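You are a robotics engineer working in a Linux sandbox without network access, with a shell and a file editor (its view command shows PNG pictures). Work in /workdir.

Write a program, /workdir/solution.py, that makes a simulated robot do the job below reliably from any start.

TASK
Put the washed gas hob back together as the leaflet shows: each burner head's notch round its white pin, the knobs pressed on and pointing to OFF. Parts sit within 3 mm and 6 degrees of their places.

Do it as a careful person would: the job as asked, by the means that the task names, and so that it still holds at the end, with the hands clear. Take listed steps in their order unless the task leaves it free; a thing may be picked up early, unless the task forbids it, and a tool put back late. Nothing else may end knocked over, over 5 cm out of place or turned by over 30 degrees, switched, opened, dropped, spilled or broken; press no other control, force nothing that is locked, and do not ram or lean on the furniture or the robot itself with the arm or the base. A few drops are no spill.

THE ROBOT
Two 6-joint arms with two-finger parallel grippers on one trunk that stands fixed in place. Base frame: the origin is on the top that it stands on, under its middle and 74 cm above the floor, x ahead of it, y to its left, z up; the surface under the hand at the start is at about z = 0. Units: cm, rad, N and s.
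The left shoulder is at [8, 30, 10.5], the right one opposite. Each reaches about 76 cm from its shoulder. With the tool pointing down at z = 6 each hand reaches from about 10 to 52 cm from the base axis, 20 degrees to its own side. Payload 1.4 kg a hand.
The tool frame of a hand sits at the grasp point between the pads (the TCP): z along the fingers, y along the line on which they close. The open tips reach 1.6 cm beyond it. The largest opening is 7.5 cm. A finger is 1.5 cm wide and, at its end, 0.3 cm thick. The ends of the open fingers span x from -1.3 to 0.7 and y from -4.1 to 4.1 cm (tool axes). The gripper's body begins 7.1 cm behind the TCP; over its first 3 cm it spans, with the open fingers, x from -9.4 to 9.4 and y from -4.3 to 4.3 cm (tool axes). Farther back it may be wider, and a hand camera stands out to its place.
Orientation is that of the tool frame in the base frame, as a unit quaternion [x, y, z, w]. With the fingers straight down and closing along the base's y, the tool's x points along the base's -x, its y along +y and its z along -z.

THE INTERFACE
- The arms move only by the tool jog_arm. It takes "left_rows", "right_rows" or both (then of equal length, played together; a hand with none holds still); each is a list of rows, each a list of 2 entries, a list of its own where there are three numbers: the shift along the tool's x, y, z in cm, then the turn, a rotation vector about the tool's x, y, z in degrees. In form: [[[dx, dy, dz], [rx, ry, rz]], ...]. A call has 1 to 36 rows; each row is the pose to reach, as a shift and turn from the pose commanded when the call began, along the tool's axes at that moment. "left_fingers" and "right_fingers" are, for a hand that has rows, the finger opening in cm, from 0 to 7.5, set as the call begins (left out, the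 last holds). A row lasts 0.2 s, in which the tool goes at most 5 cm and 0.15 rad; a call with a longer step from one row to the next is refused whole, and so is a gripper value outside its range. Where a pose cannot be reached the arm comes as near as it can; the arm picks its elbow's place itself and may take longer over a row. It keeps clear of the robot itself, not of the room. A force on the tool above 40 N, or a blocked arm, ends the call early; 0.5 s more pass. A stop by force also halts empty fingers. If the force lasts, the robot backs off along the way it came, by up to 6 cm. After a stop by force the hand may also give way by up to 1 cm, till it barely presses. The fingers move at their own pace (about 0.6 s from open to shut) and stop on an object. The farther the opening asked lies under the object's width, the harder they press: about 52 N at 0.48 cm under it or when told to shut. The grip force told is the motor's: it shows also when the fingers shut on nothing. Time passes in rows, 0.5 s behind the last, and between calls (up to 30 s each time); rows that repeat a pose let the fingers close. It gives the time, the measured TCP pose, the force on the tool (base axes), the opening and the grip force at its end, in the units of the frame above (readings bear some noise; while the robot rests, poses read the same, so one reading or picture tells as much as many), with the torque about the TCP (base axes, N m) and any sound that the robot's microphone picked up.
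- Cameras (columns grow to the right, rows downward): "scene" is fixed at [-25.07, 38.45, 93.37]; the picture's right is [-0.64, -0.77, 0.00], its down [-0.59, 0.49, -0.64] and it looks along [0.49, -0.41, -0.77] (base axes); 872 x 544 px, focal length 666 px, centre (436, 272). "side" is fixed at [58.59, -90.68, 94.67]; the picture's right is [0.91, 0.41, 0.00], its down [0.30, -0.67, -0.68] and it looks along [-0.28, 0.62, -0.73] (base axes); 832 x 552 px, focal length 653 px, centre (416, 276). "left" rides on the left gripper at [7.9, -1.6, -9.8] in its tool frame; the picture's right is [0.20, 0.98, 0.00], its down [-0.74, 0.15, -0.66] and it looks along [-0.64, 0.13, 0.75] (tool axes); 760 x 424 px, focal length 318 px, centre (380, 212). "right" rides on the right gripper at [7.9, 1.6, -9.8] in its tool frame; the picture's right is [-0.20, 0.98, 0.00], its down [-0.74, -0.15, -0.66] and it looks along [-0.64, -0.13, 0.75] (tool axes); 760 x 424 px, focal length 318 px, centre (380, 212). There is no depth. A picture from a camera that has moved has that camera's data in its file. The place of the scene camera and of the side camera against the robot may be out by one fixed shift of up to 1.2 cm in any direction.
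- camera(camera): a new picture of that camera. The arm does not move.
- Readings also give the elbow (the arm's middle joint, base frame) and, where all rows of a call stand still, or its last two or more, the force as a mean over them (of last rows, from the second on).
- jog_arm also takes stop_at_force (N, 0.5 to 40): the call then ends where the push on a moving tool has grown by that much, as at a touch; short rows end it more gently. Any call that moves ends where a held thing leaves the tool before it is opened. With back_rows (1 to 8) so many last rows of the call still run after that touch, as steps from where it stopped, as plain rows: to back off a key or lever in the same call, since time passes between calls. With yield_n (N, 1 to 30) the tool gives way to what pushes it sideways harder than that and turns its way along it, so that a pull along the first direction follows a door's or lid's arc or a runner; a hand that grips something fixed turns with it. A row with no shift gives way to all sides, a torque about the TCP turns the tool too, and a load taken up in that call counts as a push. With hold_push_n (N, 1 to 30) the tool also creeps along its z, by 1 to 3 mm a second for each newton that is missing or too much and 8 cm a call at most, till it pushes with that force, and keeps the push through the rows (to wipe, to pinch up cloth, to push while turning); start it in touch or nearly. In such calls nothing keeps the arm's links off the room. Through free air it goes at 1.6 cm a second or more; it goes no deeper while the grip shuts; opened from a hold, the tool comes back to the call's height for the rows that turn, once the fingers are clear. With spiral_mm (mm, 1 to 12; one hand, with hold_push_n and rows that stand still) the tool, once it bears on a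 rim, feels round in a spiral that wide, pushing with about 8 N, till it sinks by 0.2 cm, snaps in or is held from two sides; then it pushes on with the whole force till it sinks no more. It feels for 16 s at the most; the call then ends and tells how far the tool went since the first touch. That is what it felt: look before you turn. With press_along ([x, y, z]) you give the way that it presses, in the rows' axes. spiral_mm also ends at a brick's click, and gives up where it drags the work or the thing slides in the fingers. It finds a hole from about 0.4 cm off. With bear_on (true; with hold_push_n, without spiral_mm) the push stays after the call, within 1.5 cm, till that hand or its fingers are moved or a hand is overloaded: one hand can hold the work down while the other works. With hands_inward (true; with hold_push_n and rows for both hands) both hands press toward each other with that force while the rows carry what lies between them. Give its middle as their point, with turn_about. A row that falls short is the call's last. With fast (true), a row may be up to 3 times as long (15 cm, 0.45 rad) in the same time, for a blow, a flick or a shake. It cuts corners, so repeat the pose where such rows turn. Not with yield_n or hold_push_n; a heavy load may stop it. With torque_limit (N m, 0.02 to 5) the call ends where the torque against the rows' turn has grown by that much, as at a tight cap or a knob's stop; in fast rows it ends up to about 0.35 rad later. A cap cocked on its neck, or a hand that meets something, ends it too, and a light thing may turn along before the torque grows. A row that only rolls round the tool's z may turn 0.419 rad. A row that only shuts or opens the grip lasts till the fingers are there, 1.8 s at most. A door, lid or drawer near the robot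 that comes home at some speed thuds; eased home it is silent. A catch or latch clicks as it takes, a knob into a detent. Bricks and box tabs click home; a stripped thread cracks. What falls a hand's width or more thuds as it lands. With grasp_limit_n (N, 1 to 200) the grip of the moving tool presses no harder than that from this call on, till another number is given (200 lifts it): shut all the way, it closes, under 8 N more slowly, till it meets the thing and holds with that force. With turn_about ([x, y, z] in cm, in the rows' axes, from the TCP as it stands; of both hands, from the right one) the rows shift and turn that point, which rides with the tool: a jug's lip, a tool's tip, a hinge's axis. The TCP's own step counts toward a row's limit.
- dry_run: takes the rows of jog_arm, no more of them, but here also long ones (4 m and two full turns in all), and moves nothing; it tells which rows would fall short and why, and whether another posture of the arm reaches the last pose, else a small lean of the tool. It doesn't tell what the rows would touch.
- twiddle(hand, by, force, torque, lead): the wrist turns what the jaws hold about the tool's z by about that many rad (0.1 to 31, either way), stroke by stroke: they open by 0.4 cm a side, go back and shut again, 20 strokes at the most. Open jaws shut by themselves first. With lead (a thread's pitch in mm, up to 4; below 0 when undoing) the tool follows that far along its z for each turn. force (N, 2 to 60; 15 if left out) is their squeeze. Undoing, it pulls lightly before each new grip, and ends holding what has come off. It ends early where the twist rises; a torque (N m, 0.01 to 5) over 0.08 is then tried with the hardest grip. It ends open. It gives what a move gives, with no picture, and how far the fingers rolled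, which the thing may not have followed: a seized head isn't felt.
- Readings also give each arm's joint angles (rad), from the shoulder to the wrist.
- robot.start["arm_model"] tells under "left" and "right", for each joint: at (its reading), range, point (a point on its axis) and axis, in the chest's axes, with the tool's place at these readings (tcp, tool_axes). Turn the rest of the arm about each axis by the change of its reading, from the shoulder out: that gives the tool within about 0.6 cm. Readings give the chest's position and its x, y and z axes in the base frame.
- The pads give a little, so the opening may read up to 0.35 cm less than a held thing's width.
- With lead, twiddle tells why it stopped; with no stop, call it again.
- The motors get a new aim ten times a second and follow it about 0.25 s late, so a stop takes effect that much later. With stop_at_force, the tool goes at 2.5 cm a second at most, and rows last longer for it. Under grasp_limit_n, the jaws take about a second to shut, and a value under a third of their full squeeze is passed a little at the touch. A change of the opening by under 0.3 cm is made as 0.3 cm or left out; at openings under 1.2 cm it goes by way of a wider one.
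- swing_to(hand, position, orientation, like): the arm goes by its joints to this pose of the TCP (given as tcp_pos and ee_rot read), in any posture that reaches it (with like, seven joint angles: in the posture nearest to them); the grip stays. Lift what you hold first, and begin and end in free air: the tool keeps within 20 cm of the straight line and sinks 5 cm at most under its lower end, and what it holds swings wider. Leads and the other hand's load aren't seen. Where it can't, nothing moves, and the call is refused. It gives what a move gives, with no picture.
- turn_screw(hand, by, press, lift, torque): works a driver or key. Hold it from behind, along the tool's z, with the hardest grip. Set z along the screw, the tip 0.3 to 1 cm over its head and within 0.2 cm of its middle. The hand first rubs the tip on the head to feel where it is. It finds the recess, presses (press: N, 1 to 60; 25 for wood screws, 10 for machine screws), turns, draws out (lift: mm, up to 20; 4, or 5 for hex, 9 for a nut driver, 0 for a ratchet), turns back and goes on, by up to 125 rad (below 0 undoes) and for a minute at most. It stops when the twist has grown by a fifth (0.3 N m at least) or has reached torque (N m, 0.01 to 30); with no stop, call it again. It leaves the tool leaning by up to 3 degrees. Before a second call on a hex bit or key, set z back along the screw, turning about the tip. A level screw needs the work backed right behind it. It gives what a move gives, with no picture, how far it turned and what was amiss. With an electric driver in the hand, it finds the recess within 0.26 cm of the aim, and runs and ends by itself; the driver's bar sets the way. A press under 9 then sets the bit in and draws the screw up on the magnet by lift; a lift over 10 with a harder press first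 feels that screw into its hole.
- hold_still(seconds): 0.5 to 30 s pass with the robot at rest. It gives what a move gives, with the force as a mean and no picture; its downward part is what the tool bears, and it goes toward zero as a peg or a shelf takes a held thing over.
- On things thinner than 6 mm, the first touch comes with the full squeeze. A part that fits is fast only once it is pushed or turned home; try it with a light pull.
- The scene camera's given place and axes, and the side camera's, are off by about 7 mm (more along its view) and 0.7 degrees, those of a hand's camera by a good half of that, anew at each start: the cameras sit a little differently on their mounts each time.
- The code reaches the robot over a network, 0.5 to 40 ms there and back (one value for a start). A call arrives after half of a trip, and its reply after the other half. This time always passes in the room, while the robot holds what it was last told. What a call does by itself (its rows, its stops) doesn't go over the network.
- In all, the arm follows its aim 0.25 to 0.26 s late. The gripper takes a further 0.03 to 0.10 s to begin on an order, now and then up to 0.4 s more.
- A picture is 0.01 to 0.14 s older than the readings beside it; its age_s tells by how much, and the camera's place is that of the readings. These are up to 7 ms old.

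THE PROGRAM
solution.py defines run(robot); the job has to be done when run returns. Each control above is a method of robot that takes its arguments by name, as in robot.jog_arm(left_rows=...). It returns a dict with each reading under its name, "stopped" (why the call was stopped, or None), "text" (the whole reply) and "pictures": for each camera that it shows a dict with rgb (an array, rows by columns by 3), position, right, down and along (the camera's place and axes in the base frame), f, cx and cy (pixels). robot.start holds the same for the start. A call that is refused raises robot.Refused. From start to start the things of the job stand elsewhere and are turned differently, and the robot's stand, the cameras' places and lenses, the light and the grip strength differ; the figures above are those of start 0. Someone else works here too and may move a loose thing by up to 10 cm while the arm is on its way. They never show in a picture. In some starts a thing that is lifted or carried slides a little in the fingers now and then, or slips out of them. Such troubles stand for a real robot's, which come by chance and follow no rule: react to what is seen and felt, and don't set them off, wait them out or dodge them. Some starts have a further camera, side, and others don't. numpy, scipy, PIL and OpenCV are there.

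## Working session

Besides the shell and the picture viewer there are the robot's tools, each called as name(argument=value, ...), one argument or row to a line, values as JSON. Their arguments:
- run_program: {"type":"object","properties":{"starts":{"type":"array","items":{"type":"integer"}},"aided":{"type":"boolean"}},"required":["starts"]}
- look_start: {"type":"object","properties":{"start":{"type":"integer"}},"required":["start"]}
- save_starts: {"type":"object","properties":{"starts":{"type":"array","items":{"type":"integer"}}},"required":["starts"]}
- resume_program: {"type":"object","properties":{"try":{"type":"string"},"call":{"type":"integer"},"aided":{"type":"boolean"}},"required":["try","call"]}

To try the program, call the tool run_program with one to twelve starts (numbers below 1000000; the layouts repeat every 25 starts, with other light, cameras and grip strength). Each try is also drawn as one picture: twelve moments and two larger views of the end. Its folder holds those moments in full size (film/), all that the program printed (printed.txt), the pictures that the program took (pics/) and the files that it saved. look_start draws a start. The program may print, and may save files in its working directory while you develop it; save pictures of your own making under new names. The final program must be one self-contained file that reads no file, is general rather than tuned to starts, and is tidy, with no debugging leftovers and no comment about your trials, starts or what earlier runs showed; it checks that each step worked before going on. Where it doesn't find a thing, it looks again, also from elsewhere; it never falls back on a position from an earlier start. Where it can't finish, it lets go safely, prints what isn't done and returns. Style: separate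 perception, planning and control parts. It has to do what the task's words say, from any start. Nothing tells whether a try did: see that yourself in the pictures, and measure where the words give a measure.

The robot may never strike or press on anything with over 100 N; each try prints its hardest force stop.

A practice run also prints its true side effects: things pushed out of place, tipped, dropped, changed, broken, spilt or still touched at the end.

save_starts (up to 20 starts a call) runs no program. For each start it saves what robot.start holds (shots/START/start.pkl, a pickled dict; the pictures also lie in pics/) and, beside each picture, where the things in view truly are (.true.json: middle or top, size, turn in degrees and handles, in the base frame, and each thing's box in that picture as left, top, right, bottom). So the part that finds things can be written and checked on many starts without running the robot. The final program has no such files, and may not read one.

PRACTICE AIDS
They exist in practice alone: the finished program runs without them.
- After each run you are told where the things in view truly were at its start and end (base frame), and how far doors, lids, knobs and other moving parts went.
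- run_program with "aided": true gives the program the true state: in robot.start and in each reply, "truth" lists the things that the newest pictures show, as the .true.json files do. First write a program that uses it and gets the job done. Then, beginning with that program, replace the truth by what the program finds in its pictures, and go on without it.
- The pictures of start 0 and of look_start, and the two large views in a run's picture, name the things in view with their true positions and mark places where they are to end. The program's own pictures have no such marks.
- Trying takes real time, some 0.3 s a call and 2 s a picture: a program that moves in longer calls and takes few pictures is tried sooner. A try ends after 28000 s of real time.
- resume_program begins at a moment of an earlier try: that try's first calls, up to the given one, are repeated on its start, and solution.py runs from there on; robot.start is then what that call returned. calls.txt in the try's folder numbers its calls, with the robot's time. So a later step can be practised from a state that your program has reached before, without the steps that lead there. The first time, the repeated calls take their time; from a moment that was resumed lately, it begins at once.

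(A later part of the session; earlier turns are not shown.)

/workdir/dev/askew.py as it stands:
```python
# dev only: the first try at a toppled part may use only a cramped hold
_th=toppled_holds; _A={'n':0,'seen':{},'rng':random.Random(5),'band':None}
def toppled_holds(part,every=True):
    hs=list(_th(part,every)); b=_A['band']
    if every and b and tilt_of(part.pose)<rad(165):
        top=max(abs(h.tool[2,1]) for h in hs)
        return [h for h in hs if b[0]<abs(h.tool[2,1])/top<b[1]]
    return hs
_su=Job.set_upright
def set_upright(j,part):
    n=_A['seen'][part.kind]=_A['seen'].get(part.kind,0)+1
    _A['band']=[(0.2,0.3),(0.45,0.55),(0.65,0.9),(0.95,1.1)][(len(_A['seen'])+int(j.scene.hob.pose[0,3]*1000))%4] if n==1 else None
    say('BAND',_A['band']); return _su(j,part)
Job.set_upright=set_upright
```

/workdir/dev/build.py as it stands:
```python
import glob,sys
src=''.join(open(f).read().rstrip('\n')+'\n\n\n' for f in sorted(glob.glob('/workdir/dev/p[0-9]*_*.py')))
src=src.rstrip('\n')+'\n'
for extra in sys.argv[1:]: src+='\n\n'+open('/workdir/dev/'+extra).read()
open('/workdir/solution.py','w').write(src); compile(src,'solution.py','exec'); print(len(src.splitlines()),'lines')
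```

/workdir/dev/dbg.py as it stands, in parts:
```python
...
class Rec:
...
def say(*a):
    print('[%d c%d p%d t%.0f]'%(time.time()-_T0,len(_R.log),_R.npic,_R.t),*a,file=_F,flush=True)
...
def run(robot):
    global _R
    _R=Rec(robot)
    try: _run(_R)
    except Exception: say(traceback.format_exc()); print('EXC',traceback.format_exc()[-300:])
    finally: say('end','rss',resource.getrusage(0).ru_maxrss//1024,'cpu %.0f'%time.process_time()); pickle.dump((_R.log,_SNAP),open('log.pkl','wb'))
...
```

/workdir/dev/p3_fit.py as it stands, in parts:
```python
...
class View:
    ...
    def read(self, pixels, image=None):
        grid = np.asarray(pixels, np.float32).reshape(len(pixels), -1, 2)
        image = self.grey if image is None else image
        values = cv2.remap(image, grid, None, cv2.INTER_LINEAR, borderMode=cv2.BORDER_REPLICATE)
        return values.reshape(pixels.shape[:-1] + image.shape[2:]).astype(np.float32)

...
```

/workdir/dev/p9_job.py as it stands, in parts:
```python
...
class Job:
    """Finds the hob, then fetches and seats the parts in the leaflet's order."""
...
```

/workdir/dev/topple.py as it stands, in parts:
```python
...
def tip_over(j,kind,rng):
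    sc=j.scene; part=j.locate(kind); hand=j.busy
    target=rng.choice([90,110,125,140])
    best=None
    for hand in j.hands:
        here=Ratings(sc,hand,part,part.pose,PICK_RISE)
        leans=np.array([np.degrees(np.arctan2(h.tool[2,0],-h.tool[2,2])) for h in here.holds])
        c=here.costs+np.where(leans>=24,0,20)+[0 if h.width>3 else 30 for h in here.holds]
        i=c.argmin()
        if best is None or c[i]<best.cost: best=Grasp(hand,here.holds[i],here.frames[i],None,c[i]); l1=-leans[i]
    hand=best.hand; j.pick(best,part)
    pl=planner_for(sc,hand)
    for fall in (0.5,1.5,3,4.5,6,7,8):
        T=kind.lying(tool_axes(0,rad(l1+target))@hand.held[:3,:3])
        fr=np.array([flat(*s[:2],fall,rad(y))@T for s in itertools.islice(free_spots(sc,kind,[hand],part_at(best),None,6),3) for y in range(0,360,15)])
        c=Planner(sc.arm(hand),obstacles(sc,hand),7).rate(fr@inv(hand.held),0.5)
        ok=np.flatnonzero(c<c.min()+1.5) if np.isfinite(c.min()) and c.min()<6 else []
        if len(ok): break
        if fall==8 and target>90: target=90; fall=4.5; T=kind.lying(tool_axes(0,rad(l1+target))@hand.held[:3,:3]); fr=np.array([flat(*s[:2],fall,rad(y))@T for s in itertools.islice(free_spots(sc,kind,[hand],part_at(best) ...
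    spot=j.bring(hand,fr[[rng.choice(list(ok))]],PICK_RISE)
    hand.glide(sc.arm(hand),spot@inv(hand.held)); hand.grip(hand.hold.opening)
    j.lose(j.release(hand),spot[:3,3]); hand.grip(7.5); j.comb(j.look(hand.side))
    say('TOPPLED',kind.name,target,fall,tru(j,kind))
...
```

```bash
cd /workdir/dev; cat p9_job.py
```

```text
# ======================================================================================
# The job
# ======================================================================================


class Job:
    """Finds the hob, then fetches and seats the parts in the leaflet's order."""

    ATTEMPTS = 28
    SURE = 0.66

    def __init__(self, robot):
        self.robot, self.scene = robot, Scene()
        for side in ("left", "right"):
            self.scene.add_hand(Hand(robot, side))
        self.hands = list(self.scene.hands.values())
        self.fixed = [name for name in robot.start["pictures"] if name not in self.scene.hands]
        self.open_seats = [seat for step in STEPS for seat in step]
        self.refits = dict.fromkeys(self.open_seats, 0)
        self.busy, self.acquainted, self.failed = None, [], []
        self.taken_from, self.lifted_to = None, None
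        self.ground, self.covered, self.lost, self.lost_at = None, None, None, None

    # ---- Looking and moving

    def look(self, name):
        hand = self.scene.hands.get(name)
        return self.scene.view(name, hand.picture() if hand else self.robot.camera(camera=name)["pictures"][name])

    def reach(self, hand, posture, fingers=None):
        """Takes an arm to a posture, round all that is in the way. False if there is no such way."""
        if fingers and fingers < hand.opening - 1:
            hand.grip(fingers)
        path = planner_for(self.scene, hand, max(hand.opening, fingers or 0)).path(hand.commanded(), posture)
        if path is None or not hand.can_follow(path):
            return False
        hand.bias /= 2
        hand.follow(path, 0.65 if hand.load else 0.92, fingers)
        return True

    def move(self, hand, posture, fingers=None):
        if not self.reach(hand, posture, fingers):
            raise Mishap(f"the {hand.side} arm finds no free way")

    def rise(self, hand, height):
        """Lifts the tool straight up, by less if the arm doesn't reach so high."""
        arm = self.scene.arm(hand)
        for share in (1, 0.7, 0.4):
            goal = shifted(arm.tool(hand.q), share * height * UP)
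            q, stretch = arm.solve(goal)
            if stretch > 0.1 and arm.room(q) > 0:
                return hand.follow(hand.line(arm, [goal], 1.5), 0.35)

    def park(self, hand):
        if norm(hand.q - parked(hand)) > 0.1:
            self.move(hand, parked(hand))

    def engage(self, hand):
        """Makes a hand the one in use. The first time, it learns its arm's errors from looks at the hob."""
        for other in self.hands:
            if other is not hand:
                self.park(other)
        self.busy = hand
        if hand not in self.acquainted:
            self.acquainted.append(hand)
            postures, cameras = outlooks(self.scene, hand)
            corners = [(x, y, 0) for x in np.linspace(-11, 11, 4) for y in np.linspace(-17, 17, 5)]
            worth = prospect(cameras, apply(self.scene.hob.pose, corners)).mean(1)
            for roll in (-0.8, 0.8, 0):
                if self.reach(hand, postures[np.argmax(worth - 0.3 * np.abs(postures[:, 5] - roll))], 7.5):
                    self.scene.sight_hob(self.look(hand.side))

    # ---- Finding things

    def prepare(self):
        """Draws the arms in, finds how the hands' cameras sit, and finds the hob and the parts."""
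        for hand in self.hands:
            hand.follow([np.r_[hand.q[0], parked(hand)[1:]]])
            views = []
            for opening in (3.0, 7.5):
                hand.grip(opening)
                views.append(self.look(hand.side))
            mount = fit_mount(views)
            hand.mount = hand.mount if mount is None else mount
        for azimuth in (0, 40, -40):
            for hand in self.hands if azimuth else ():
                hand.follow([np.r_[rad(azimuth), parked(hand)[1:]]])
            for name in self.fixed + list(self.scene.hands):
                if not self.scene.hob:
                    self.scene.find_hob(self.look(name))
            if self.scene.hob:
                break
        else:
            raise Mishap("the hob is nowhere to be seen")
        grid = np.array([(x, y, 1 - HOB_TOP) for x in np.arange(TABLE_FRONT + 1, 33, 3) for y in range(-63, 64, 3)])
        on_hob = np.all(np.abs(grid[:, :2]) < HOB_HALF, axis=1)
        self.ground = apply(self.scene.hob.pose, grid + np.outer(on_hob, HOB_TOP * UP))
        self.ground = self.ground[on_hob | self.scene.on_table(self.ground)]
        self.covered = 1.0 * (self.ground[:, 2] > HOB_TOP)
        self.overview()
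        self.survey(self.missing, 8)

    def missing(self):
        """The kinds of which fewer parts have been found than are still needed."""
        return [kind for kind in KINDS
                if len(self.scene.parts(kind, self.SURE)) < sum(seat.kind is kind for seat in self.open_seats)]

    def comb(self, view):
        """Searches a view for the parts that are missing, and notes how much of the table it shows."""
        scene = self.scene
        scene.sight_hob(view)
        scene.search(view, self.missing())
        if self.lost in self.missing():
            scene.search_astray(view, self.lost, self.lost_at)
        scene.keep(view)
        points = apply(inv(scene.camera(view)), self.ground)
        shown = view.in_sight(points, scene.hiding(view)) * np.minimum(1, view.f / norm(points) / 10.5)
        self.covered = np.maximum(self.covered, shown)

    def glance(self):
        """Takes fresh views of the table, to tell where it is bare by now."""
        for name in self.fixed:
            self.scene.keep(self.look(name))

    def overview(self):
        for hand in self.hands:
            self.park(hand)
        for name in self.fixed:
            view = self.look(name)
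            self.comb(view)
            if self.scene.leaflet_score < 0.88:
                self.scene.find_leaflet(view)

    def survey(self, needed, looks):
        """Looks over the table with the hands' cameras for as long as `needed`, first where least has been seen."""
        if not needed():
            return
        near, spread = (self.scene.hob.pose[:3, 3], 50) if self.lost is None else (self.lost_at, 16)
        weights = 0.03 + np.exp(-np.square(norm(self.ground - near) / spread))
        options = {hand: outlooks(self.scene, hand) for hand in self.hands}
        worth = {hand: prospect(cameras, self.ground) for hand, (_, cameras) in options.items()}
        for _ in range(looks):
            gains = {hand: np.maximum(worth[hand] - self.covered, 0) @ weights * (1.5 if hand is self.busy else 1)
                     for hand in self.hands}
            hand = max(gains, key=lambda each: gains[each].max())
            postures, best = options[hand][0], gains[hand].argmax()
            worth[hand][norm(postures - postures[best]) < 0.5] = 0
            self.engage(hand)
            if self.reach(hand, postures[best], 7.5):
                self.comb(self.look(hand.side))
            if not needed():
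                return

    def lose(self, kind, at, fallen=True):
        """A part has fallen or isn't where it was: the table and the hob round there have to be looked over again."""
        self.lost, self.lost_at = kind, at * (1, 1, 0)
        self.scene.fallen |= {kind} if fallen else set()
        self.covered[norm(self.ground - self.lost_at) < 25] = 0

    def watch(self, hand, part):
        """Takes a close look at a part."""
        view = self.look(hand.side)
        sighting = self.scene.sight_part(view, part)
        if sighting is None:
            if part.examined or self.lost is not part.kind:
                self.lose(part.kind, part.pose[:3, 3], fallen=False)
            self.scene.dismiss(part)
            self.comb(view)
            raise Mishap(f"the {part.kind.name} isn't where it was")
        return sighting

    def locate(self, kind):
        """A part of this kind whose place and turn are known from close by."""
        scene = self.scene
        if self.lost is kind:
            self.survey(lambda: kind in self.missing(), 5)
        if not scene.parts(kind, self.SURE):
            self.covered[:] = 0
            self.overview()
            self.survey(lambda: not scene.parts(kind, self.SURE), 10)
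        if not scene.parts(kind):
            raise Mishap(f"no {kind.name} is to be seen")
        part = scene.parts(kind)[0]
        for hand, posture in () if part.examined else close_looks(scene, part, self.busy)[:30:5]:
            self.engage(hand)
            if self.reach(hand, posture, 7.5):
                self.watch(hand, part)
            if part.examined:
                break
        if not part.examined:
            scene.dismiss(part)
            raise Mishap(f"what looked like a {kind.name} is out of reach")
        for other in [other for other in scene.loose if other.doubtful]:
            scene.remove(other)
        return part

    # ---- Handling parts

    def hover(self, grasp):
        """Brings the open fingers to above a part, higher where there is little room."""
        hand, hold = grasp.hand, grasp.hold
        self.engage(hand)
        self.failed.append((hand, grasp.origin @ hold.tool))  # till the part is in its place
        planner = planner_for(self.scene, hand, hold.opening)
        tools = np.array([grasp.origin @ pose(rise * hold.away) @ hold.tool for rise in (PICK_RISE, PICK_RISE + 2)])
        self.move(hand, planner.arm.solve(tools[np.argmin(planner.rate(tools) + (0, 0.8))])[0], hold.opening)

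    def grab(self, grasp, name, period, find):
        """Lowers the fingers round a part and shuts them. Returns its pose, which `find` looks for before each move."""
        hand, hold = grasp.hand, grasp.hold
        height = (self.scene.arm(hand).tool(hand.q) - grasp.origin @ hold.tool)[2, 3]
        tight = hold.opening - hold.width < 1.5 or grasp.cost > 4.5
        for level in (3.8, 1.8, 0, 0, 0) if height > PICK_RISE + 1 else (1.8 if tight else 0, 0, 0, 0):
            seen = find()
            at = like(period, seen, grasp.origin)
            moved = twist(inv(grasp.origin) @ at)
            if norm(moved[:3]) > 2 or norm(moved[3:]) > rad(15):
                raise Mishap(f"{name} has moved")
            arm, goal, away = self.scene.arm(hand), at @ hold.tool, at[:3, :3] @ hold.away
            off = (arm.tool(hand.q) - goal)[:3, 3]
            if norm(off) < 0.2:
                break
            with contextlib.suppress(Shortfall):
                hand.glide(arm, shifted(goal, max(off @ away, level) * away), shifted(goal, level * away))
                if (arm.tool(hand.q) - goal)[:3, 3] @ away > level + 0.9:
                    break
        if norm((arm.tool(hand.q) - goal)[:3, 3]) > 0.65:
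            raise Mishap(f"the fingers don't get round {name}")
        hand.hold = hold
        hand.grip(0)
        if not max(0.12, hold.width - 0.6) < hand.opening < hold.width + 0.45:
            hand.grip(hold.opening)
            raise Mishap(f"the fingers didn't shut on {name}")
        return seen

    def pick(self, grasp, part):
        """Takes up a part and sees that it is held."""
        hand, kind = grasp.hand, part.kind
        self.hover(grasp)
        period = 0 if part.toppled else kind.period
        seen = self.grab(grasp, f"the {kind.name}", period, lambda: self.watch(hand, part).pose)
        at = like(kind.period, seen, grasp.origin)
        self.scene.remove(part)
        self.taken_from = flat(*at[:2, 3], 0, yaw_of(at))
        hand.load, hand.held = kind, inv(self.scene.arm(hand).tool(hand.q)) @ at @ grasp.hold.swing
        self.lifted_to = self.scene.arm(hand).solve(shifted(self.scene.arm(hand).tool(hand.q), PICK_RISE * UP))[0]
        hand.play(hand.commanded()[None])
        self.rise(hand, PICK_RISE)
        self.check_load(hand, self.look(hand.side))
        self.failed.append((hand, grasp.goal @ grasp.hold.tool))

    def check_load(self, hand, view):
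        """Sees how the part sits in the fingers now."""
        held = self.scene.sight_load(view) if hand.is_holding() else None
        if held is None:
            raise Mishap(f"the {hand.load.name} isn't seen in the fingers")
        hand.held = held

    def sight_hob(self, view):
        sighting = self.scene.sight_hob(view)
        if sighting is None:
            raise Mishap("the hob doesn't show well")
        return sighting

    def gauge(self, hand, place):
        """Looks at the hob and the load. Gives the tool's pose that has the load at `place`, and how far off it is."""
        view = self.look(hand.side)
        hob = self.sight_hob(view)
        self.check_load(hand, view)
        return hob.pose @ place @ inv(hand.held), twist(inv(hob.seen @ place) @ inv(hand.mount) @ hand.held)

    def bring(self, hand, frames, rise):
        """Carries the held part to above that one of these poses which suits the hand best, and returns it."""
        tools = frames @ inv(hand.held)
        above = raised(tools, rise)
        planner = Planner(self.scene.arm(hand), obstacles(self.scene, hand), hand.opening + 1)
        costs = planner.rate(tools, -0.2) + planner.rate(above, -0.2)
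        for i in np.argsort(costs)[:9]:
            if np.isfinite(costs[i]) and self.reach(hand, planner.arm.solve(above[i])[0]):
                return frames[i]
        raise Mishap(f"the {hand.load.name} can't be put there as it is held")

    def line_up(self, hand, place, level, within):
        """Brings the held part to `level` over its place on the hob. Returns the tool's pose that will seat it."""
        for count in range(5):
            goal, off = self.gauge(hand, place)
            if norm(off[:2]) < within + 0.03 * count and off[2] < level + 0.4 and norm(off[3:]) < rad(2):
                break
            hand.glide(self.scene.arm(hand), shifted(goal, max(off[2], level) * UP), shifted(goal, level * UP))
        return goal

    def insert(self, hand, seat):
        """Works the held part into its seat and sees that it went in. If not, it tries from another side."""
        scene, tried = self.scene, np.zeros(8)
        place = inv(scene.hob.pose) @ self.bring(hand, scene.hob.pose @ seat.pose @ symmetries(seat.kind), seat.high)
        for attempt in range(4):
            straight = not seat.cant and attempt < 2
            goal = self.line_up(hand, place, seat.low, 0.1 if straight else 0.17)
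            ways = goal @ hand.held @ np.array([seat.way_in(a) for a in rad(range(0, 360, 45))]) @ inv(hand.held)
            costs = Planner(scene.arm(hand), obstacles(scene, hand), hand.opening).rate(ways[:, 1], -0.5) + tried
            tried += np.roll([2, 1, 0, 0, 0, 0, 0, 1], costs.argmin())
            way = ways[costs.argmin()]
            if straight or np.isinf(costs.min()):
                way = [shifted(goal, seat.low * UP), way[-1]]
            hand.bear_down(scene.arm(hand), way, (goal @ hand.held)[2, 3] + seat.rim)
            off = self.gauge(hand, place)[1]
            if off[2] < seat.entered and seat.kind is SUPPORT:
                off = self.centre(hand, place, off)
            if off[2] < seat.entered and seat.fits(from_twist(off * (1, 1, 0, 0, 0, 1)), 0.04):
                return place
            self.rise(hand, seat.low - off[2])
        raise Mishap(f"{seat.name} doesn't go in")

    def centre(self, hand, place, off):
        """Shifts a part that has play in its seat to the middle of it, allowing for how it slides as it is set down."""
        allowance = -0.4 * off[:3] * (1, 1, 0)
        for count in range(4):
            if norm(off[:2]) < 0.1 + 0.02 * count:
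                break
            goal = self.line_up(hand, place @ pose(allowance), 0.45, 0.08)
            hand.bear_down(self.scene.arm(hand), [shifted(goal, -0.1 * UP)], (goal @ hand.held)[2, 3])
            off = self.gauge(hand, place)[1]
            allowance = np.clip(allowance - 0.6 * off[:3] * (1, 1, 0), -0.2, 0.2)
        return off

    def press_home(self, hand, seat, place):
        """Presses a knob on, harder each time, till it snaps home and stays there under a light pull."""
        for force in (19, 25, 31):
            if "snap" in hand.press(force) or force > 30:
                if "pop" not in hand.press(-4) and self.gauge(hand, place)[1][2] < 0.2:
                    return
        raise Mishap(f"{seat.name} doesn't go home")

    def release(self, hand):
        """Lets go of a part that rests on something, and rises clear of it."""
        kind, hand.load, hand.bias = hand.load, None, np.zeros(6)
        hand.shake(hand.q[None])
        hand.grip(hand.hold.opening)
        self.rise(hand, PICK_RISE)
        return kind

    def put_down(self, hand, frames):
        """Sets the held part on the table, at one of these poses."""
        spot = self.bring(hand, frames, PICK_RISE)
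        self.check_load(hand, self.look(hand.side))
        hand.bear_down(self.scene.arm(hand), [shifted(spot, -0.2 * UP) @ inv(hand.held)], spot[2, 3])
        self.scene.add(self.release(hand), spot)

    def set_upright(self, part):
        """Takes up a toppled part, turns it as far upright as the hand can, and lets it go just over the table."""
        self.glance()
        grasp = min((plan_righting(self.scene, part, hand, self.failed) for hand in self.hands),
                    key=lambda each: each.cost)
        if np.isinf(grasp.cost):
            part.defer()
            raise Mishap(f"there is no way to set the {part.kind.name} upright")
        hand, tool = grasp.hand, grasp.goal @ grasp.hold.tool
        self.pick(grasp, part)
        self.bring(hand, (tool @ hand.held)[None], PICK_RISE)
        hand.glide(self.scene.arm(hand), tool)
        hand.grip(grasp.hold.opening)
        self.lose(self.release(hand), grasp.goal[:3, 3])
        self.comb(self.look(hand.side))

    def inspect(self, hand, seat, place):
        """Where on the hob the part lies that is to be at `place`; None if this look doesn't tell."""
        scene, view = self.scene, self.look(hand.side)
        hob = scene.sight_hob(view, [(seat.kind.shape, inv(scene.camera(view)) @ scene.hob.pose @ place)])
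        if hob is None:
            return None
        sighting = measure_seated(view, seat.kind, hob.seen @ place, scene.hiding(view))
        return inv(hob.seen) @ sighting.seen if sighting.score > 0.4 else None

    def confirm(self, hand, seat, place):
        """Sees whether the part that was let go sits right. If it doesn't, it counts as loose again."""
        scene, found = self.scene, self.inspect(hand, seat, place)

        def loosen():
            return scene.add(seat.kind, scene.hob.pose @ (place if found is None else found), astray=True)

        if found is None or not seat.fits(inv(place) @ found):
            part = loosen()
            posture = next((posture for each, posture in close_looks(scene, part, hand) if each is hand), None)
            arrived = posture is not None and self.reach(hand, posture, 7.5)
            scene.remove(part)
            found = self.inspect(hand, seat, place) if arrived else found
        if found is None or not seat.fits(inv(place) @ found, 0.015 * self.refits[seat]):
            self.refits[seat] += 1
            loosen()
            raise Mishap(f"{seat.name} doesn't sit right")
        scene.placed.append((seat.kind.shape, place @ seat.settled(inv(place) @ found)))
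        self.open_seats.remove(seat)
        self.failed.clear()
        self.lost = self.lost if self.lost in self.missing() else None

    def true_up(self, seat):
        """True if a head under its cap is seen to point the right way. If it doesn't, both are turned back together."""
        scene = self.scene
        yaw = scene.sight_turn(self.look(self.busy.side), seat.kind, seat.pose)
        if yaw is not None and abs(yaw) < rad(3.2):
            return True
        grasp = plan_twist(scene, seat, self.busy, self.failed)
        if np.isinf(grasp.cost):
            raise Mishap(f"{seat.name} is out of reach")
        self.hover(grasp)
        if yaw is not None:
            hand = grasp.hand
            at = self.grab(grasp, seat.name, 0, lambda: self.sight_hob(self.look(hand.side)).pose @ seat.pose)
            arm = scene.arm(hand)
            try:
                hand.glide(arm, at @ flat(0, 0, 0, -yaw) @ inv(at) @ arm.tool(hand.q))
            finally:
                self.release(hand)
        return False

    def serve(self, step):
        """True if the seats of a step are all filled. If they aren't, one part is brought a stage nearer to one."""
        seats = [seat for seat in step if seat in self.open_seats]
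        if seats:
            self.fetch(self.locate(seats[0].kind), seats)
        return not seats

    def fetch(self, part, seats):
        """Seats a part, or else sets it upright or takes it to where it can be held better."""
        if part.toppled:
            return self.set_upright(part)
        if seats[0].under and seats[0].fits(like(0, inv(self.scene.hob.pose @ seats[0].pose) @ part.pose, np.eye(4))):
            self.scene.remove(part)
            return self.confirm(self.busy, seats[0], seats[0].pose)
        grasp, seat = plan_direct(self.scene, part, seats, self.busy, self.failed)
        if grasp.cost > 7:
            self.glance()
            for relay, cost in plan_relays(self.scene, part, seats, self.failed):
                if cost + 3 < grasp.cost:
                    self.pick(relay, part)
                    return self.put_down(relay.hand, relay.goal @ symmetries(part.kind))
        if np.isinf(grasp.cost):
            part.defer()
            raise Mishap(f"there is no way to bring the {part.kind.name} to its place")
        self.pick(grasp, part)
        place = self.insert(grasp.hand, seat)
        if seat.kind is KNOB:
            self.press_home(grasp.hand, seat, place)
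        self.release(grasp.hand)
        self.confirm(grasp.hand, seat, place)

    # ---- When things go wrong

    def recover(self, hand):
        """Lifts the hand clear. What it still holds is laid on the table, and what it has dropped is looked for."""
        scene, tool = self.scene, self.scene.arm(hand).tool(hand.q)
        dropped, hand.bias = hand.load and not hand.is_holding(), np.zeros(6)
        if dropped:
            self.lose(hand.load, (tool @ hand.held)[:3, 3])
            hand.load = None
        if planner_for(scene, hand).clearances(hand.q[None])[0] < 3:
            self.rise(hand, 6 if hand.load else PICK_RISE)
        if dropped:
            hand.grip(7.5)
            self.comb(self.look(hand.side))
        if hand.load:
            self.glance()
            spots = itertools.islice(free_spots(scene, hand.load, [hand], tool[:3, 3]), 10)
            frames = [flat(*spot[:2], 0, rad(yaw)) for spot in spots for yaw in range(0, 360, 20)]
            self.put_down(hand, np.array(frames + [self.taken_from]))

    def let_go(self, hand):
        """Takes the held part back, if there is a way, then lowers it onto whatever is under it and lets it go."""
        with contextlib.suppress(Mishap):
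            self.reach(hand, self.lifted_to)
        planner = planner_for(self.scene, hand)
        tools = np.array([shifted(planner.arm.tool(hand.q), -depth * UP) for depth in np.arange(0, 40, 0.3)])
        goal = tools[np.argmin(planner.clearances(planner.arm.solve(tools)[0])[0] > 0.3)]
        with contextlib.suppress(Mishap):
            hand.follow(hand.line(planner.arm, [goal], 1.5), 0.3)
        at = (planner.arm.tool(hand.q) @ hand.held)[:3, 3]
        self.lose(self.release(hand), at)

    def persist(self, attempts, action, subject):
        """Repeats an action till it says that it is through; False if it never does. Mishaps make it try other ways."""
        for _ in range(attempts):
            try:
                if action(subject):
                    return True
            except (Mishap, np.linalg.LinAlgError) as mishap:
                print(f"Trying again: {mishap}.")
                self.free_hand()
        return False

    def work(self):
        """Goes through the leaflet's steps in their order."""
        self.prepare()
        for step in STEPS:
            if not self.persist(self.ATTEMPTS, self.serve, step):
                raise Mishap(f"a {step[0].kind.name} can't be put in its place")
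            if step[0].under and not self.persist(7, self.true_up, step[0].under):
                print(f"Not done: {step[0].under.name} isn't seen to point the right way.")

    def free_hand(self):
        """Leaves the hand in use empty and clear of things."""
        for remedy in (self.recover, self.recover, self.let_go, self.let_go) if self.busy else ():
            with contextlib.suppress(Mishap):
                if remedy == self.recover or self.busy.load:
                    remedy(self.busy)
                return

    def finish(self):
        """Draws both arms back, and says what isn't done."""
        self.free_hand()
        for hand in self.hands if self.scene.hob else ():
            with contextlib.suppress(Mishap):
                self.park(hand)
        for seat in self.open_seats:
            print(f"Not done: {seat.name} isn't in its place.")


def run(robot):
    """Does the job. Whatever goes wrong, it ends with the hands empty and drawn back."""
    job = Job(robot)
    try:
        job.work()
    except Exception as trouble:
        print(f"Giving up: {trouble}.")
    job.finish()
```

```bash
cd /workdir/dev; sed -i 's/here.frames\[i\],None,c\[i\])/here.frames[i],here.frames[i],c[i])/' topple.py; sed -i 's/j.pick(best,part)$/j.pick(best,part); j.failed.clear()/' topple.py; grep -n "j.pick" topple.py; cat >> dbg.py <<'EOF'
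_work0=Job.work
def _work1(j):
    try: Job._w(j)
    except Mishap: raise
    except Exception: say(traceback.format_exc()); raise
EOF
python3 - <<'EOF'
import re
s=open('/workdir/dev/dbg.py').read()
s=s.replace("""    _R=Rec(robot)
""","""    _R=Rec(robot); Job._w=Job.work; Job.work=_work1
""")
open('/workdir/dev/dbg.py','w').write(s)
EOF
python3 build.py dbg.py topple.py askew.py
```

```text
16:    hand=best.hand; j.pick(best,part); j.failed.clear()
2887 lines
```

run_program(
  starts=[126,129,136,142],
  aided=true,
)

```text
start 126: the program ran to its end; ended at 677 s after 359 calls; force stops 0; side effects: none; picture: runs/034_start126/film.png
truly, at the start (base frame, cm): spill ring middle [41.2, 8.0, 0.9], turned -107.0 degrees; large burner head middle [8.7, -15.9, 1.3], turned 83.0 degrees; large burner cap middle [10.7, -55.3, 0.8], turned 161.0 degrees; pan support middle [41.8, 28.3, 3.1], turned -71.0 degrees; spill ring middle [56.6, -51.1, 0.9], turned 100.0 degrees; small burner head middle [17.8, -39.1, 1.3], turned 136.0 degrees; small burner cap middle [26.8, 18.0, 0.8], turned -150.0 degrees; pan support middle [38.0, -68.3, 3.1], turned 13.0 degrees; hob knob middle [17.6, -17.3, 1.5], turned 34.0 degrees; hob knob middle [22.5, -28.2, 1.5], turned 120.0 degrees; new spray plate middle [39.5, 50.5, 0.8], turned -90.0 degrees; limescaled spray plate middle [28.5, 50.5, 0.8], turned -90.0 degrees; bearing ring middle [28.5, -81.0, 0.5], turned -90.0 degrees; clamping knob middle [18.5, 51.5, 0.9], turned -90.0 degrees; bearing ring middle [28.5, -88.5, 0.5], turned -90.0 degrees; thumb nut middle [36.5, -85.0, 0.9], turned -90.0 degrees
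truly, at the end (base frame, cm): spill ring middle [41.2, 8.0, 0.9], turned -107.0 degrees; large burner head middle [37.3, -48.0, 1.3], turned 109.0 degrees; large burner cap middle [26.4, -51.7, 0.8], turned -180.0 degrees; pan support middle [41.8, 28.3, 3.1], turned -71.0 degrees; spill ring middle [56.6, -51.1, 0.9], turned 100.0 degrees; small burner head middle [23.2, 6.4, 1.3], turned -69.0 degrees; small burner cap middle [29.0, 15.0, 0.8], turned -154.0 degrees; pan support middle [38.0, -68.3, 3.1], turned 13.0 degrees; hob knob middle [20.4, -5.6, 1.3], turned 73.0 degrees; hob knob middle [22.5, -28.2, 1.5], turned 120.0 degrees; clamping knob middle [18.5, 51.5, 0.9], turned -90.0 degrees; limescaled spray plate middle [28.5, 50.5, 0.8], turned -90.0 degrees; new spray plate middle [39.5, 50.5, 0.8], turned -90.0 degrees

start 129: the program ran to its end; ended at 859 s after 447 calls; force stops 0; side effects: none; picture: runs/034_start129/film.png
truly, at the start (base frame, cm): spill ring middle [35.5, 67.3, 0.9], turned 8.0 degrees; large burner head middle [17.6, 64.6, 1.3], turned -39.0 degrees; large burner cap middle [21.0, 6.0, 0.8], turned 146.0 degrees; pan support middle [31.3, 85.7, 3.1], turned 86.0 degrees; spill ring middle [38.6, 7.3, 0.9], turned 116.0 degrees; small burner head middle [15.5, -4.7, 1.3], turned -154.0 degrees; small burner cap middle [0.6, 70.8, 0.8], turned 80.0 degrees; pan support middle [46.3, -12.1, 3.1], turned -138.0 degrees; hob knob middle [15.4, 74.3, 1.5], turned -22.0 degrees; hob knob middle [15.1, 25.2, 1.5], turned -36.0 degrees; end plug middle [39.1, -32.8, 1.0], turned -115.0 degrees; end plug middle [39.1, -25.7, 1.0], turned -65.0 degrees; thumb nut middle [31.5, -30.0, 0.9], turned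 -90.0 degrees; hob leaflet middle [58.1, 39.0, 13.3], turned -91.0 degrees; bearing ring middle [23.5, -26.0, 0.5], turned -90.0 degrees; bearing ring middle [23.5, -33.5, 0.5], turned -90.0 degrees
truly, at the end (base frame, cm): spill ring middle [35.5, 67.3, 0.9], turned 8.0 degrees; large burner head middle [25.6, 5.8, 1.3], turned -10.0 degrees; pan support middle [31.3, 85.7, 3.1], turned 86.0 degrees; spill ring middle [38.6, 7.3, 0.9], turned 116.0 degrees; small burner head middle [28.3, -9.5, 1.3], turned -51.0 degrees; small burner cap middle [17.1, -0.6, 0.8], turned 132.0 degrees; pan support middle [46.3, -12.1, 3.1], turned -138.0 degrees; hob knob middle [12.6, 56.6, 1.5], turned 8.0 degrees; hob knob middle [15.1, 25.2, 1.5], turned -36.0 degrees; bearing ring middle [23.5, -33.5, 0.5], turned -90.0 degrees; bearing ring middle [23.5, -26.0, 0.5], turned -90.0 degrees; thumb nut middle [31.5, -30.0, 0.9], turned -90.0 degrees; wash arm middle [22.0, -60.0, 1.2], turned -90.0 degrees; end plug middle [39.1, -32.8, 1.0], turned -115.0 degrees; end plug middle [39.1, -25.7, 1.0], turned -65.0 degrees; hob leaflet middle [58.1, 39.0, 13.3], turned -91.0 degrees

start 136: the program ran to its end; ended at 337 s after 203 calls; force stops 0; side effects: none; picture: runs/034_start136/film.png
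truly, at the start (base frame, cm): spill ring middle [42.8, 65.3, 0.9], turned 168.0 degrees; large burner head middle [27.7, 68.7, 1.3], turned -45.0 degrees; large burner cap middle [22.6, 35.5, 0.8], turned 119.0 degrees; pan support middle [38.2, 85.7, 3.1], turned -66.0 degrees; spill ring middle [36.9, 11.5, 0.9], turned -163.0 degrees; small burner head middle [16.6, 21.1, 1.3], turned 45.0 degrees; small burner cap middle [19.0, 69.0, 0.8], turned -98.0 degrees; pan support middle [37.5, -9.2, 3.1], turned -90.0 degrees; hob knob middle [18.9, 44.9, 1.5], turned -47.0 degrees; hob knob middle [16.6, 54.7, 1.5], turned -167.0 degrees; end plug middle [44.1, -27.8, 1.0], turned -115.0 degrees; thumb nut middle [36.5, -25.0, 0.9], turned -90.0 degrees; end plug middle [44.1, -20.7, 1.0], turned -65.0 degrees; hob leaflet middle [64.3, 37.5, 13.3], turned -89.0 degrees; wash arm middle [27.0, -55.0, 1.2], turned -90.0 degrees; wash arm leaflet middle [60.4, -55.0, 13.3], turned -90.0 degrees
truly, at the end (base frame, cm): spill ring middle [42.8, 65.3, 0.9], turned 168.0 degrees; large burner head middle [17.6, -9.3, 1.3], turned 50.0 degrees; large burner cap middle [22.6, 35.5, 0.8], turned 119.0 degrees; pan support middle [38.2, 85.7, 3.1], turned -66.0 degrees; spill ring middle [36.9, 11.5, 0.9], turned -163.0 degrees; small burner head middle [22.6, 8.7, 1.3], turned -11.0 degrees; small burner cap middle [19.9, 44.6, 0.8], turned -139.0 degrees; pan support middle [37.5, -9.2, 3.1], turned -90.0 degrees; hob knob middle [17.9, 10.5, 1.5], turned 69.0 degrees; hob knob middle [17.2, 55.4, 1.5], turned -168.0 degrees; bearing ring middle [28.5, -28.5, 0.5], turned -90.0 degrees; wash arm middle [27.0, -55.0, 1.2], turned -90.0 degrees; bearing ring middle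 [28.5, -21.0, 0.5], turned -90.0 degrees; thumb nut middle [36.5, -25.0, 0.9], turned -90.0 degrees; end plug middle [44.1, -27.8, 1.0], turned -115.0 degrees; end plug middle [44.1, -20.7, 1.0], turned -65.0 degrees

start 142: the program ran to its end; ended at 933 s after 406 calls; force stops 0; side effects: none; picture: runs/034_start142/film.png
truly, at the start (base frame, cm): spill ring middle [38.6, 67.2, 0.9], turned -144.0 degrees; large burner head middle [18.4, 64.0, 1.3], turned -70.0 degrees; large burner cap middle [30.1, -4.9, 0.8], turned 135.0 degrees; pan support middle [41.2, 90.0, 3.1], turned 63.0 degrees; spill ring middle [28.0, 12.4, 0.9], turned -51.0 degrees; small burner head middle [9.6, 5.8, 1.3], turned 14.0 degrees; small burner cap middle [23.2, 82.8, 0.8], turned -82.0 degrees; pan support middle [57.1, 2.4, 3.1], turned 68.0 degrees; hob knob middle [23.4, 35.0, 1.5], turned 2.0 degrees; hob knob middle [18.9, 42.4, 1.5], turned -14.0 degrees; end plug middle [44.1, -27.8, 1.0], turned -115.0 degrees; thumb nut middle [36.5, -25.0, 0.9], turned -90.0 degrees; end plug middle [44.1, -20.7, 1.0], turned -65.0 degrees; bearing ring middle [28.5, -28.5, 0.5], turned -90.0 degrees; bearing ring middle [28.5, -21.0, 0.5], turned -90.0 degrees; hob leaflet middle [63.3, 45.4, 13.3], turned -88.0 degrees
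truly, at the end (base frame, cm): spill ring middle [38.6, 67.2, 0.9], turned -144.0 degrees; large burner head middle [10.4, 61.0, 1.3], turned -88.0 degrees; large burner cap middle [13.6, -9.6, 0.8], turned -33.0 degrees; pan support middle [41.2, 90.0, 3.1], turned 63.0 degrees; spill ring middle [28.0, 12.4, 0.9], turned -51.0 degrees; small burner head middle [25.7, -0.3, 1.3], turned -74.0 degrees; small burner cap middle [39.1, -13.1, 0.8], turned -175.0 degrees; pan support middle [57.1, 2.4, 3.1], turned 68.0 degrees; hob knob middle [23.4, 35.0, 1.5], turned 2.0 degrees; hob knob middle [12.7, 15.2, 1.5], turned 125.0 degrees; bearing ring middle [28.5, -28.5, 0.5], turned -90.0 degrees; wash arm middle [27.0, -55.0, 1.2], turned -90.0 degrees; bearing ring middle [28.5, -21.0, 0.5], turned -90.0 degrees; thumb nut middle [36.5, -25.0, 0.9], turned -90.0 degrees; end plug middle [44.1, -27.8, 1.0], turned -115.0 degrees; end plug middle [44.4, -20.8, 1.0], turned -72.0 degrees
```

```bash
cd /workdir/dev; for s in 126 129 136 142; do echo == $s; W=190 ./tr 034_start$s 'TOPPLED|LOCATED|BAND|righting.*leans|MISHAP|RESULT|Error|Giving' 0 70; done
```

```text
== 126
[144 c84 p25 t122] TOPPLED large burner head 90 4.5 [([37.3, -48.0, 1.3], 0)]
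[177 c90 p27 t146] LOCATED large burner head [ 37.   -48.47  -0.02] tilt 0 [([37.3, -48.0, 1.3], 0)]
[177 c90 p27 t146] RESULT large burner head 0 [([37.3, -48.0, 1.3], 0)]
[223 c120 p33 t210] TOPPLED small burner cap 90 4.5 [([14.1, -5.9, 2.3], 90)]
[234 c126 p35 t220] LOCATED small burner cap [13.49 -6.96  2.1 ] tilt 90 [([14.1, -5.9, 2.3], 90)]
[234 c126 p35 t220] BAND (0.65, 0.9)
[238 c128 p37 t220]   righting left 22.9 leans 30 -35 final 50 z 1.5
[240 c128 p37 t220]   righting right 24.7 leans -20 35 final 55 z 1.7
[254 c140 p40 t241] MISHAP in pick the fingers didn't shut on the small burner cap
[255 c141 p40 t242] LOCATED small burner cap [13.6  -7.    2.19] tilt 90 [([14.5, -6.9, 2.3], 90)]
[255 c141 p40 t242] BAND None
[258 c143 p42 t242]   righting left 4.8 leans 45 -45 final 0 z 0.3
[259 c143 p42 t242]   righting right 7.6 leans -15 45 final 30 z 0.9
[267 c146 p43 t247] MISHAP in pick the small burner cap has moved
[269 c147 p43 t251] LOCATED small burner cap [13.52 -7.75  2.25] tilt 88 [([14.5, -6.9, 2.3], 90)]
[269 c147 p43 t251] BAND None
[272 c149 p45 t251]   righting left 6.6 leans 25 -45 final 18 z 0.6
[273 c149 p45 t251]   righting right 7.0 leans -20 45 final 23 z 0.8
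[307 c175 p51 t291] LOCATED small burner cap [28.9  14.64 -0.03] tilt 0 [([29.0, 15.0, 0.8], 0)]
[307 c175 p51 t291] RESULT small burner cap 3 [([29.0, 15.0, 0.8], 0)]
[351 c202 p56 t335] TOPPLED knob 90 4.5 [([20.4, -5.6, 1.3], 126), ([22.5, -28.2, 1.5], 0)]
[377 c208 p58 t357] LOCATED knob [ 22.31 -28.53  -0.03] tilt 0 [([20.4, -5.6, 1.3], 126), ([22.5, -28.2, 1.5], 0)]
[377 c208 p58 t357] RESULT knob 0 [([20.4, -5.6, 1.3], 126), ([22.5, -28.2, 1.5], 0)]
[428 c237 p64 t409] TOPPLED small burner head 90 4.5 [([19.3, 7.0, 2.2], 90)]
[461 c243 p66 t426] LOCATED small burner head [19.24  8.04  2.23] tilt 91 [([19.3, 7.0, 2.2], 90)]
[461 c243 p66 t426] BAND (0.65, 0.9)
[471 c245 p68 t426]   righting left 23.4 leans -15 40 final 55 z 1.4
[473 c245 p68 t426]   righting right 24.0 leans 35 -15 final 58 z 1.5
[491 c259 p71 t467] MISHAP in pick the fingers didn't shut on the small burner head
[492 c260 p71 t469] LOCATED small burner head [19.04  8.11  2.29] tilt 91 [([18.6, 6.9, 2.2], 90)]
[492 c260 p71 t469] BAND None
[494 c262 p73 t469]   righting left 7.5 leans -15 45 final 31 z 0.5
[495 c262 p73 t469]   righting right 6.3 leans 45 -45 final 1 z 0.2
[515 c267 p74 t479] MISHAP in pick the small burner head has moved
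[520 c268 p74 t494] LOCATED small burner head [19.19  7.76  2.24] tilt 90 [([18.6, 6.9, 2.2], 90)]
[520 c268 p74 t494] BAND None
[523 c270 p76 t494]   righting left 7.1 leans -20 45 final 25 z 0.5
[524 c270 p76 t494]   righting right 5.0 leans 45 -45 final 0 z 0.2
[615 c296 p82 t561] LOCATED small burner head [23.12  6.12 -0.  ] tilt 0 [([23.2, 6.4, 1.3], 0)]
[615 c296 p82 t561] RESULT small burner head 3 [([23.2, 6.4, 1.3], 0)]
[655 c323 p88 t621] TOPPLED large burner cap 90 4.5 [([23.4, -53.8, 2.9], 90)]
[669 c329 p90 t632] LOCATED large burner cap [ 23.59 -54.92   2.68] tilt 90 [([23.4, -53.8, 2.9], 90)]
[669 c329 p90 t632] BAND (0.2, 0.3)
[672 c331 p92 t632]   righting right 10.1 leans 35 -45 final 18 z 0.6
[708 c357 p98 t674] LOCATED large burner cap [ 26.29 -52.12  -0.02] tilt 0 [([26.4, -51.7, 0.8], 0)]
[708 c357 p98 t674] RESULT large burner cap 1 [([26.4, -51.7, 0.8], 0)]
== 129
[96 c52 p15 t80] TOPPLED small burner head 90 4.5 [([33.4, -1.3, 2.2], 90)]
[126 c58 p17 t102] LOCATED small burner head [33.7   0.39  2.25] tilt 91 [([33.4, -1.3, 2.2], 90)]
[126 c58 p17 t102] BAND (0.2, 0.3)
[133 c60 p19 t102]   righting left 15.4 leans -0 50 final 43 z 1.5
[134 c60 p19 t102]   righting right 10.4 leans 30 -45 final 22 z 0.4
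[213 c86 p25 t171] LOCATED small burner head [28.88 -9.34  0.4 ] tilt 36 [([28.9, -9.9, 1.4], 36)]
[213 c86 p25 t171] BAND None
[221 c88 p27 t171]   righting left 3.7 leans 10 45 final 1 z 0.2
[222 c88 p27 t171]   righting right 1.2 leans -10 25 final 1 z 0.2
[279 c111 p32 t221] LOCATED small burner head [28.9  -9.16  0.01] tilt 0 [([28.3, -9.5, 1.3], 0)]
[279 c111 p32 t221] RESULT small burner head 2 [([28.3, -9.5, 1.3], 0)]
[342 c149 p40 t290] TOPPLED knob 90 3 [([12.8, 1.8, 1.5], 180), ([15.1, 25.2, 1.5], 0)]
[368 c155 p42 t312] LOCATED knob [13.12  1.99  3.06] tilt 179 [([12.8, 1.8, 1.5], 180), ([15.1, 25.2, 1.5], 0)]
[368 c155 p42 t312] BAND (0.95, 1.1)
[378 c157 p44 t312]   righting left 43.2 leans 45 -60 final 76 z 4.2
[384 c157 p44 t312]   righting right 40.8 leans 45 -55 final 79 z 3.2
[446 c188 p50 t383] LOCATED knob [15.37 25.47  0.03] tilt 0 [([15.9, -11.0, 1.3], 126), ([15.1, 25.2, 1.5], 0)]
[463 c193 p51 t392] MISHAP in watch the knob isn't where it was
[506 c202 p54 t429] LOCATED knob [ 16.36 -11.87   2.19] tilt 126 [([15.9, -11.0, 1.3], 126), ([15.1, 25.2, 1.5], 0)]
[506 c202 p54 t429] BAND None
[510 c204 p56 t429]   righting left 10.3 leans 45 -45 final 36 z 1.2
[511 c204 p56 t429]   righting right 12.9 leans -35 50 final 41 z 2.2
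[562 c235 p62 t488] LOCATED knob [12.97 57.07 -0.  ] tilt 0 [([12.6, 56.6, 1.5], 0), ([15.1, 25.2, 1.5], 0)]
[574 c238 p63 t498] LOCATED knob [15.38 25.52  0.04] tilt 0 [([12.6, 56.6, 1.5], 0), ([15.1, 25.2, 1.5], 0)]
[574 c238 p63 t498] RESULT knob 5 [([12.6, 56.6, 1.5], 0), ([15.1, 25.2, 1.5], 0)]
[608 c265 p69 t541] TOPPLED large burner cap 90 4.5 [([14.2, 2.0, 0.8], 180)]
[614 c268 p70 t544] MISHAP in watch the large burner cap isn't where it was
[621 c274 p72 t553] LOCATED large burner cap [14.61  2.24  1.39] tilt 180 [([14.2, 2.0, 0.8], 180)]
[621 c274 p72 t553] BAND (0.2, 0.3)
[628 c276 p74 t553]   righting left 39.5 leans -45 55 final 80 z 3.7
[634 c276 p74 t553]   righting right 39.1 leans -45 55 final 80 z 3.7
[647 c286 p76 t581] MISHAP in pick the fingers don't get round the large burner cap
[648 c287 p76 t583] LOCATED large burner cap [14.65  2.3   1.5 ] tilt 180 [([14.2, 2.0, 0.8], 180)]
[648 c287 p76 t583] BAND None
[662 c289 p78 t583] MISHAP in set_upright there is no way to set the large burner cap upright
[672 c295 p80 t598] LOCATED large burner cap [14.77  2.38  1.41] tilt 179 [([14.2, 2.0, 0.8], 180)]
[672 c295 p80 t598] BAND None
[679 c297 p82 t598]   righting left 39.6 leans -45 55 final 79 z 3.7
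[685 c297 p82 t598]   righting right 39.5 leans 45 -55 final 79 z 3.3
[726 c324 p88 t652] LOCATED large burner cap [ 20.88 -13.89   0.04] tilt 0 [([20.6, -14.2, 0.8], 0)]
[726 c324 p88 t652] RESULT large burner cap 4 [([20.6, -14.2, 0.8], 0)]
[772 c358 p95 t705] TOPPLED small burner cap 90 3 [([13.3, -3.6, 2.3], 90)]
[782 c364 p97 t714] LOCATED small burner cap [13.22 -4.    2.21] tilt 91 [([13.3, -3.6, 2.3], 90)]
[782 c364 p97 t714] BAND (0.45, 0.55)
[785 c366 p99 t714]   righting left 15.1 leans -30 45 final 34 z 0.9
[785 c366 p99 t714]   righting right 15.3 leans -25 45 final 36 z 1.0
[797 c378 p102 t735] MISHAP in pick the fingers didn't shut on the small burner cap
[798 c379 p102 t736] LOCATED small burner cap [13.2  -3.8   2.14] tilt 91 [([14.3, -3.3, 2.3], 90)]
[798 c379 p102 t736] BAND None
[801 c381 p104 t736]   righting left 4.9 leans 45 -45 final 1 z 0.3
[802 c381 p104 t736]   righting right 7.4 leans -20 45 final 26 z 0.8
[808 c384 p105 t744] MISHAP in pick the small burner cap has moved
[810 c385 p105 t748] LOCATED small burner cap [14.82 -3.79  2.27] tilt 90 [([14.3, -3.3, 2.3], 90)]
[810 c385 p105 t748] BAND None
[813 c387 p107 t748]   righting left 5.0 leans 45 -45 final 0 z 0.3
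[814 c387 p107 t748]   righting right 7.9 leans -15 45 final 30 z 0.9
[842 c413 p113 t788] LOCATED small burner cap [17.37 -0.35  0.03] tilt 0 [([17.1, -0.6, 0.8], 0)]
[842 c413 p113 t788] RESULT small burner cap 3 [([17.1, -0.6, 0.8], 0)]
ValueError: matmul: Input operand 1 has a mismatch in its core dimension 0, with gufunc signature (n?,k),(k,m?)->(n?,m?) (size 4 is different from 0)
[0 c0 p0 t0] PRINT Giving up: matmul: Input operand 1 has a mismatch in its core dimension 0, with gufunc signature (n?,k),(k,m?)->(n?,m?) (size 4 is different from 0).
== 136
[105 c81 p26 t110] NOT TOPPLED small burner head the small burner head can't be put there as it is held
[170 c120 p34 t181] TOPPLED large burner head 90 3 [([17.6, -9.3, 1.3], 0)]
[194 c123 p35 t186] LOCATED large burner head [18.22 -9.08  0.03] tilt 0 [([17.6, -9.3, 1.3], 0)]
[194 c123 p35 t186] RESULT large burner head 0 [([17.6, -9.3, 1.3], 0)]
[246 c150 p40 t246] TOPPLED knob 90 4.5 [([17.9, 10.5, 1.5], 0), ([16.6, 54.7, 1.5], 0)]
[258 c156 p42 t255] LOCATED knob [18.21 10.69 -0.02] tilt 0 [([17.9, 10.5, 1.5], 0), ([16.6, 54.7, 1.5], 0)]
[271 c159 p43 t264] LOCATED knob [16.59 55.19 -0.04] tilt 0 [([17.9, 10.5, 1.5], 0), ([16.6, 54.7, 1.5], 0)]
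[271 c159 p43 t264] RESULT knob 1 [([17.9, 10.5, 1.5], 0), ([16.6, 54.7, 1.5], 0)]
[287 c171 p46 t288] MISHAP in pick the fingers don't get round the large burner cap
[287 c171 p46 t288] NOT TOPPLED large burner cap the fingers don't get round the large burner cap
[306 c189 p51 t313] NOT TOPPLED small burner cap Cannot choose from an empty sequence
== 142
[88 c52 p15 t82] TOPPLED large burner head 110 7 [([9.3, 53.1, 1.3], 180)]
[124 c58 p17 t103] LOCATED large burner head [ 9.3  53.83  2.55] tilt 179 [([9.3, 53.1, 1.3], 180)]
[124 c58 p17 t103] BAND (0.2, 0.3)
[136 c60 p19 t103]   righting left 37.9 leans 45 -55 final 80 z 3.1
[149 c63 p20 t120] MISHAP in watch the large burner head isn't where it was
[207 c69 p22 t154] LOCATED large burner head [10.05 61.3   2.63] tilt 180 [([10.1, 60.5, 1.3], 180)]
[207 c69 p22 t154] BAND None
[217 c71 p24 t154]   righting left 38.5 leans 45 -55 final 80 z 3.1
[313 c100 p31 t235] LOCATED large burner head [10.3  61.71  0.02] tilt 0 [([10.4, 61.0, 1.3], 0)]
[313 c100 p31 t235] RESULT large burner head 2 [([10.4, 61.0, 1.3], 0)]
[361 c132 p38 t301] TOPPLED small burner cap 110 8 [([17.3, -5.6, 0.8], 180)]
[367 c138 p40 t307] LOCATED small burner cap [17.54 -5.4   1.48] tilt 178 [([17.3, -5.6, 0.8], 180)]
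[367 c138 p40 t307] BAND (0.65, 0.9)
[376 c140 p42 t307]   righting left 42.3 leans 45 -60 final 77 z 4.3
[381 c140 p42 t307]   righting right 41.1 leans 45 -55 final 79 z 3.2
[434 c177 p51 t374] LOCATED small burner cap [ 39.11 -12.61   0.07] tilt 0 [([39.1, -13.1, 0.8], 0)]
[434 c177 p51 t374] RESULT small burner cap 1 [([39.1, -13.1, 0.8], 0)]
[454 c194 p56 t397] NOT TOPPLED large burner cap the large burner cap can't be put there as it is held
[522 c236 p65 t472] TOPPLED small burner head 110 8 [([16.4, 10.3, 1.3], 180)]
[597 c251 p70 t521] LOCATED small burner head [16.64 10.71  2.43] tilt 177 [([16.4, 10.3, 1.3], 180)]
[597 c251 p70 t521] BAND (0.2, 0.3)
[609 c253 p72 t521]   righting left 41.3 leans 45 -60 final 77 z 4.1
[615 c253 p72 t521]   righting right 39.5 leans 45 -55 final 78 z 3.0
[705 c283 p78 t616] LOCATED small burner head [24.63 -1.29  2.53] tilt 179 [([24.4, -1.6, 1.3], 180)]
[705 c283 p78 t616] BAND None
[716 c285 p80 t616]   righting left 40.9 leans 45 -60 final 75 z 4.0
[721 c285 p80 t616]   righting right 40.1 leans -45 55 final 80 z 3.5
[736 c293 p82 t650] MISHAP in pick the fingers don't get round the small burner head
[737 c294 p82 t652] LOCATED small burner head [24.66 -1.38  2.63] tilt 180 [([24.4, -1.6, 1.3], 180)]
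[737 c294 p82 t652] BAND None
[743 c296 p84 t652]   righting left 40.2 leans 45 -55 final 80 z 3.1
[748 c296 p84 t652]   righting right 40.1 leans 45 -55 final 80 z 3.1
[841 c327 p91 t734] MISHAP in watch the small burner head isn't where it was
[905 c336 p94 t787] LOCATED small burner head [19.42  3.9   2.21] tilt 90 [([18.2, 4.4, 2.2], 90)]
[905 c336 p94 t787] BAND None
[913 c338 p96 t787]   righting left 5.5 leans 45 -40 final 5 z 0.2
[914 c338 p96 t787]   righting right 7.4 leans -20 45 final 25 z 0.5
[967 c364 p102 t841] LOCATED small burner head [26.1   0.09 -0.  ] tilt 0 [([25.7, -0.3, 1.3], 0)]
[967 c364 p102 t841] RESULT small burner head 5 [([25.7, -0.3, 1.3], 0)]
[1019 c391 p107 t900] TOPPLED knob 90 4.5 [([23.4, 35.0, 1.5], 0), ([12.7, 15.2, 1.5], 0)]
[1043 c400 p110 t921] LOCATED knob [12.99 15.6  -0.02] tilt 0 [([23.4, 35.0, 1.5], 0), ([12.7, 15.2, 1.5], 0)]
[1050 c403 p111 t927] LOCATED knob [23.62 35.56 -0.01] tilt 0 [([23.4, 35.0, 1.5], 0), ([12.7, 15.2, 1.5], 0)]
[1050 c403 p111 t927] RESULT knob 1 [([23.4, 35.0, 1.5], 0), ([12.7, 15.2, 1.5], 0)]
```

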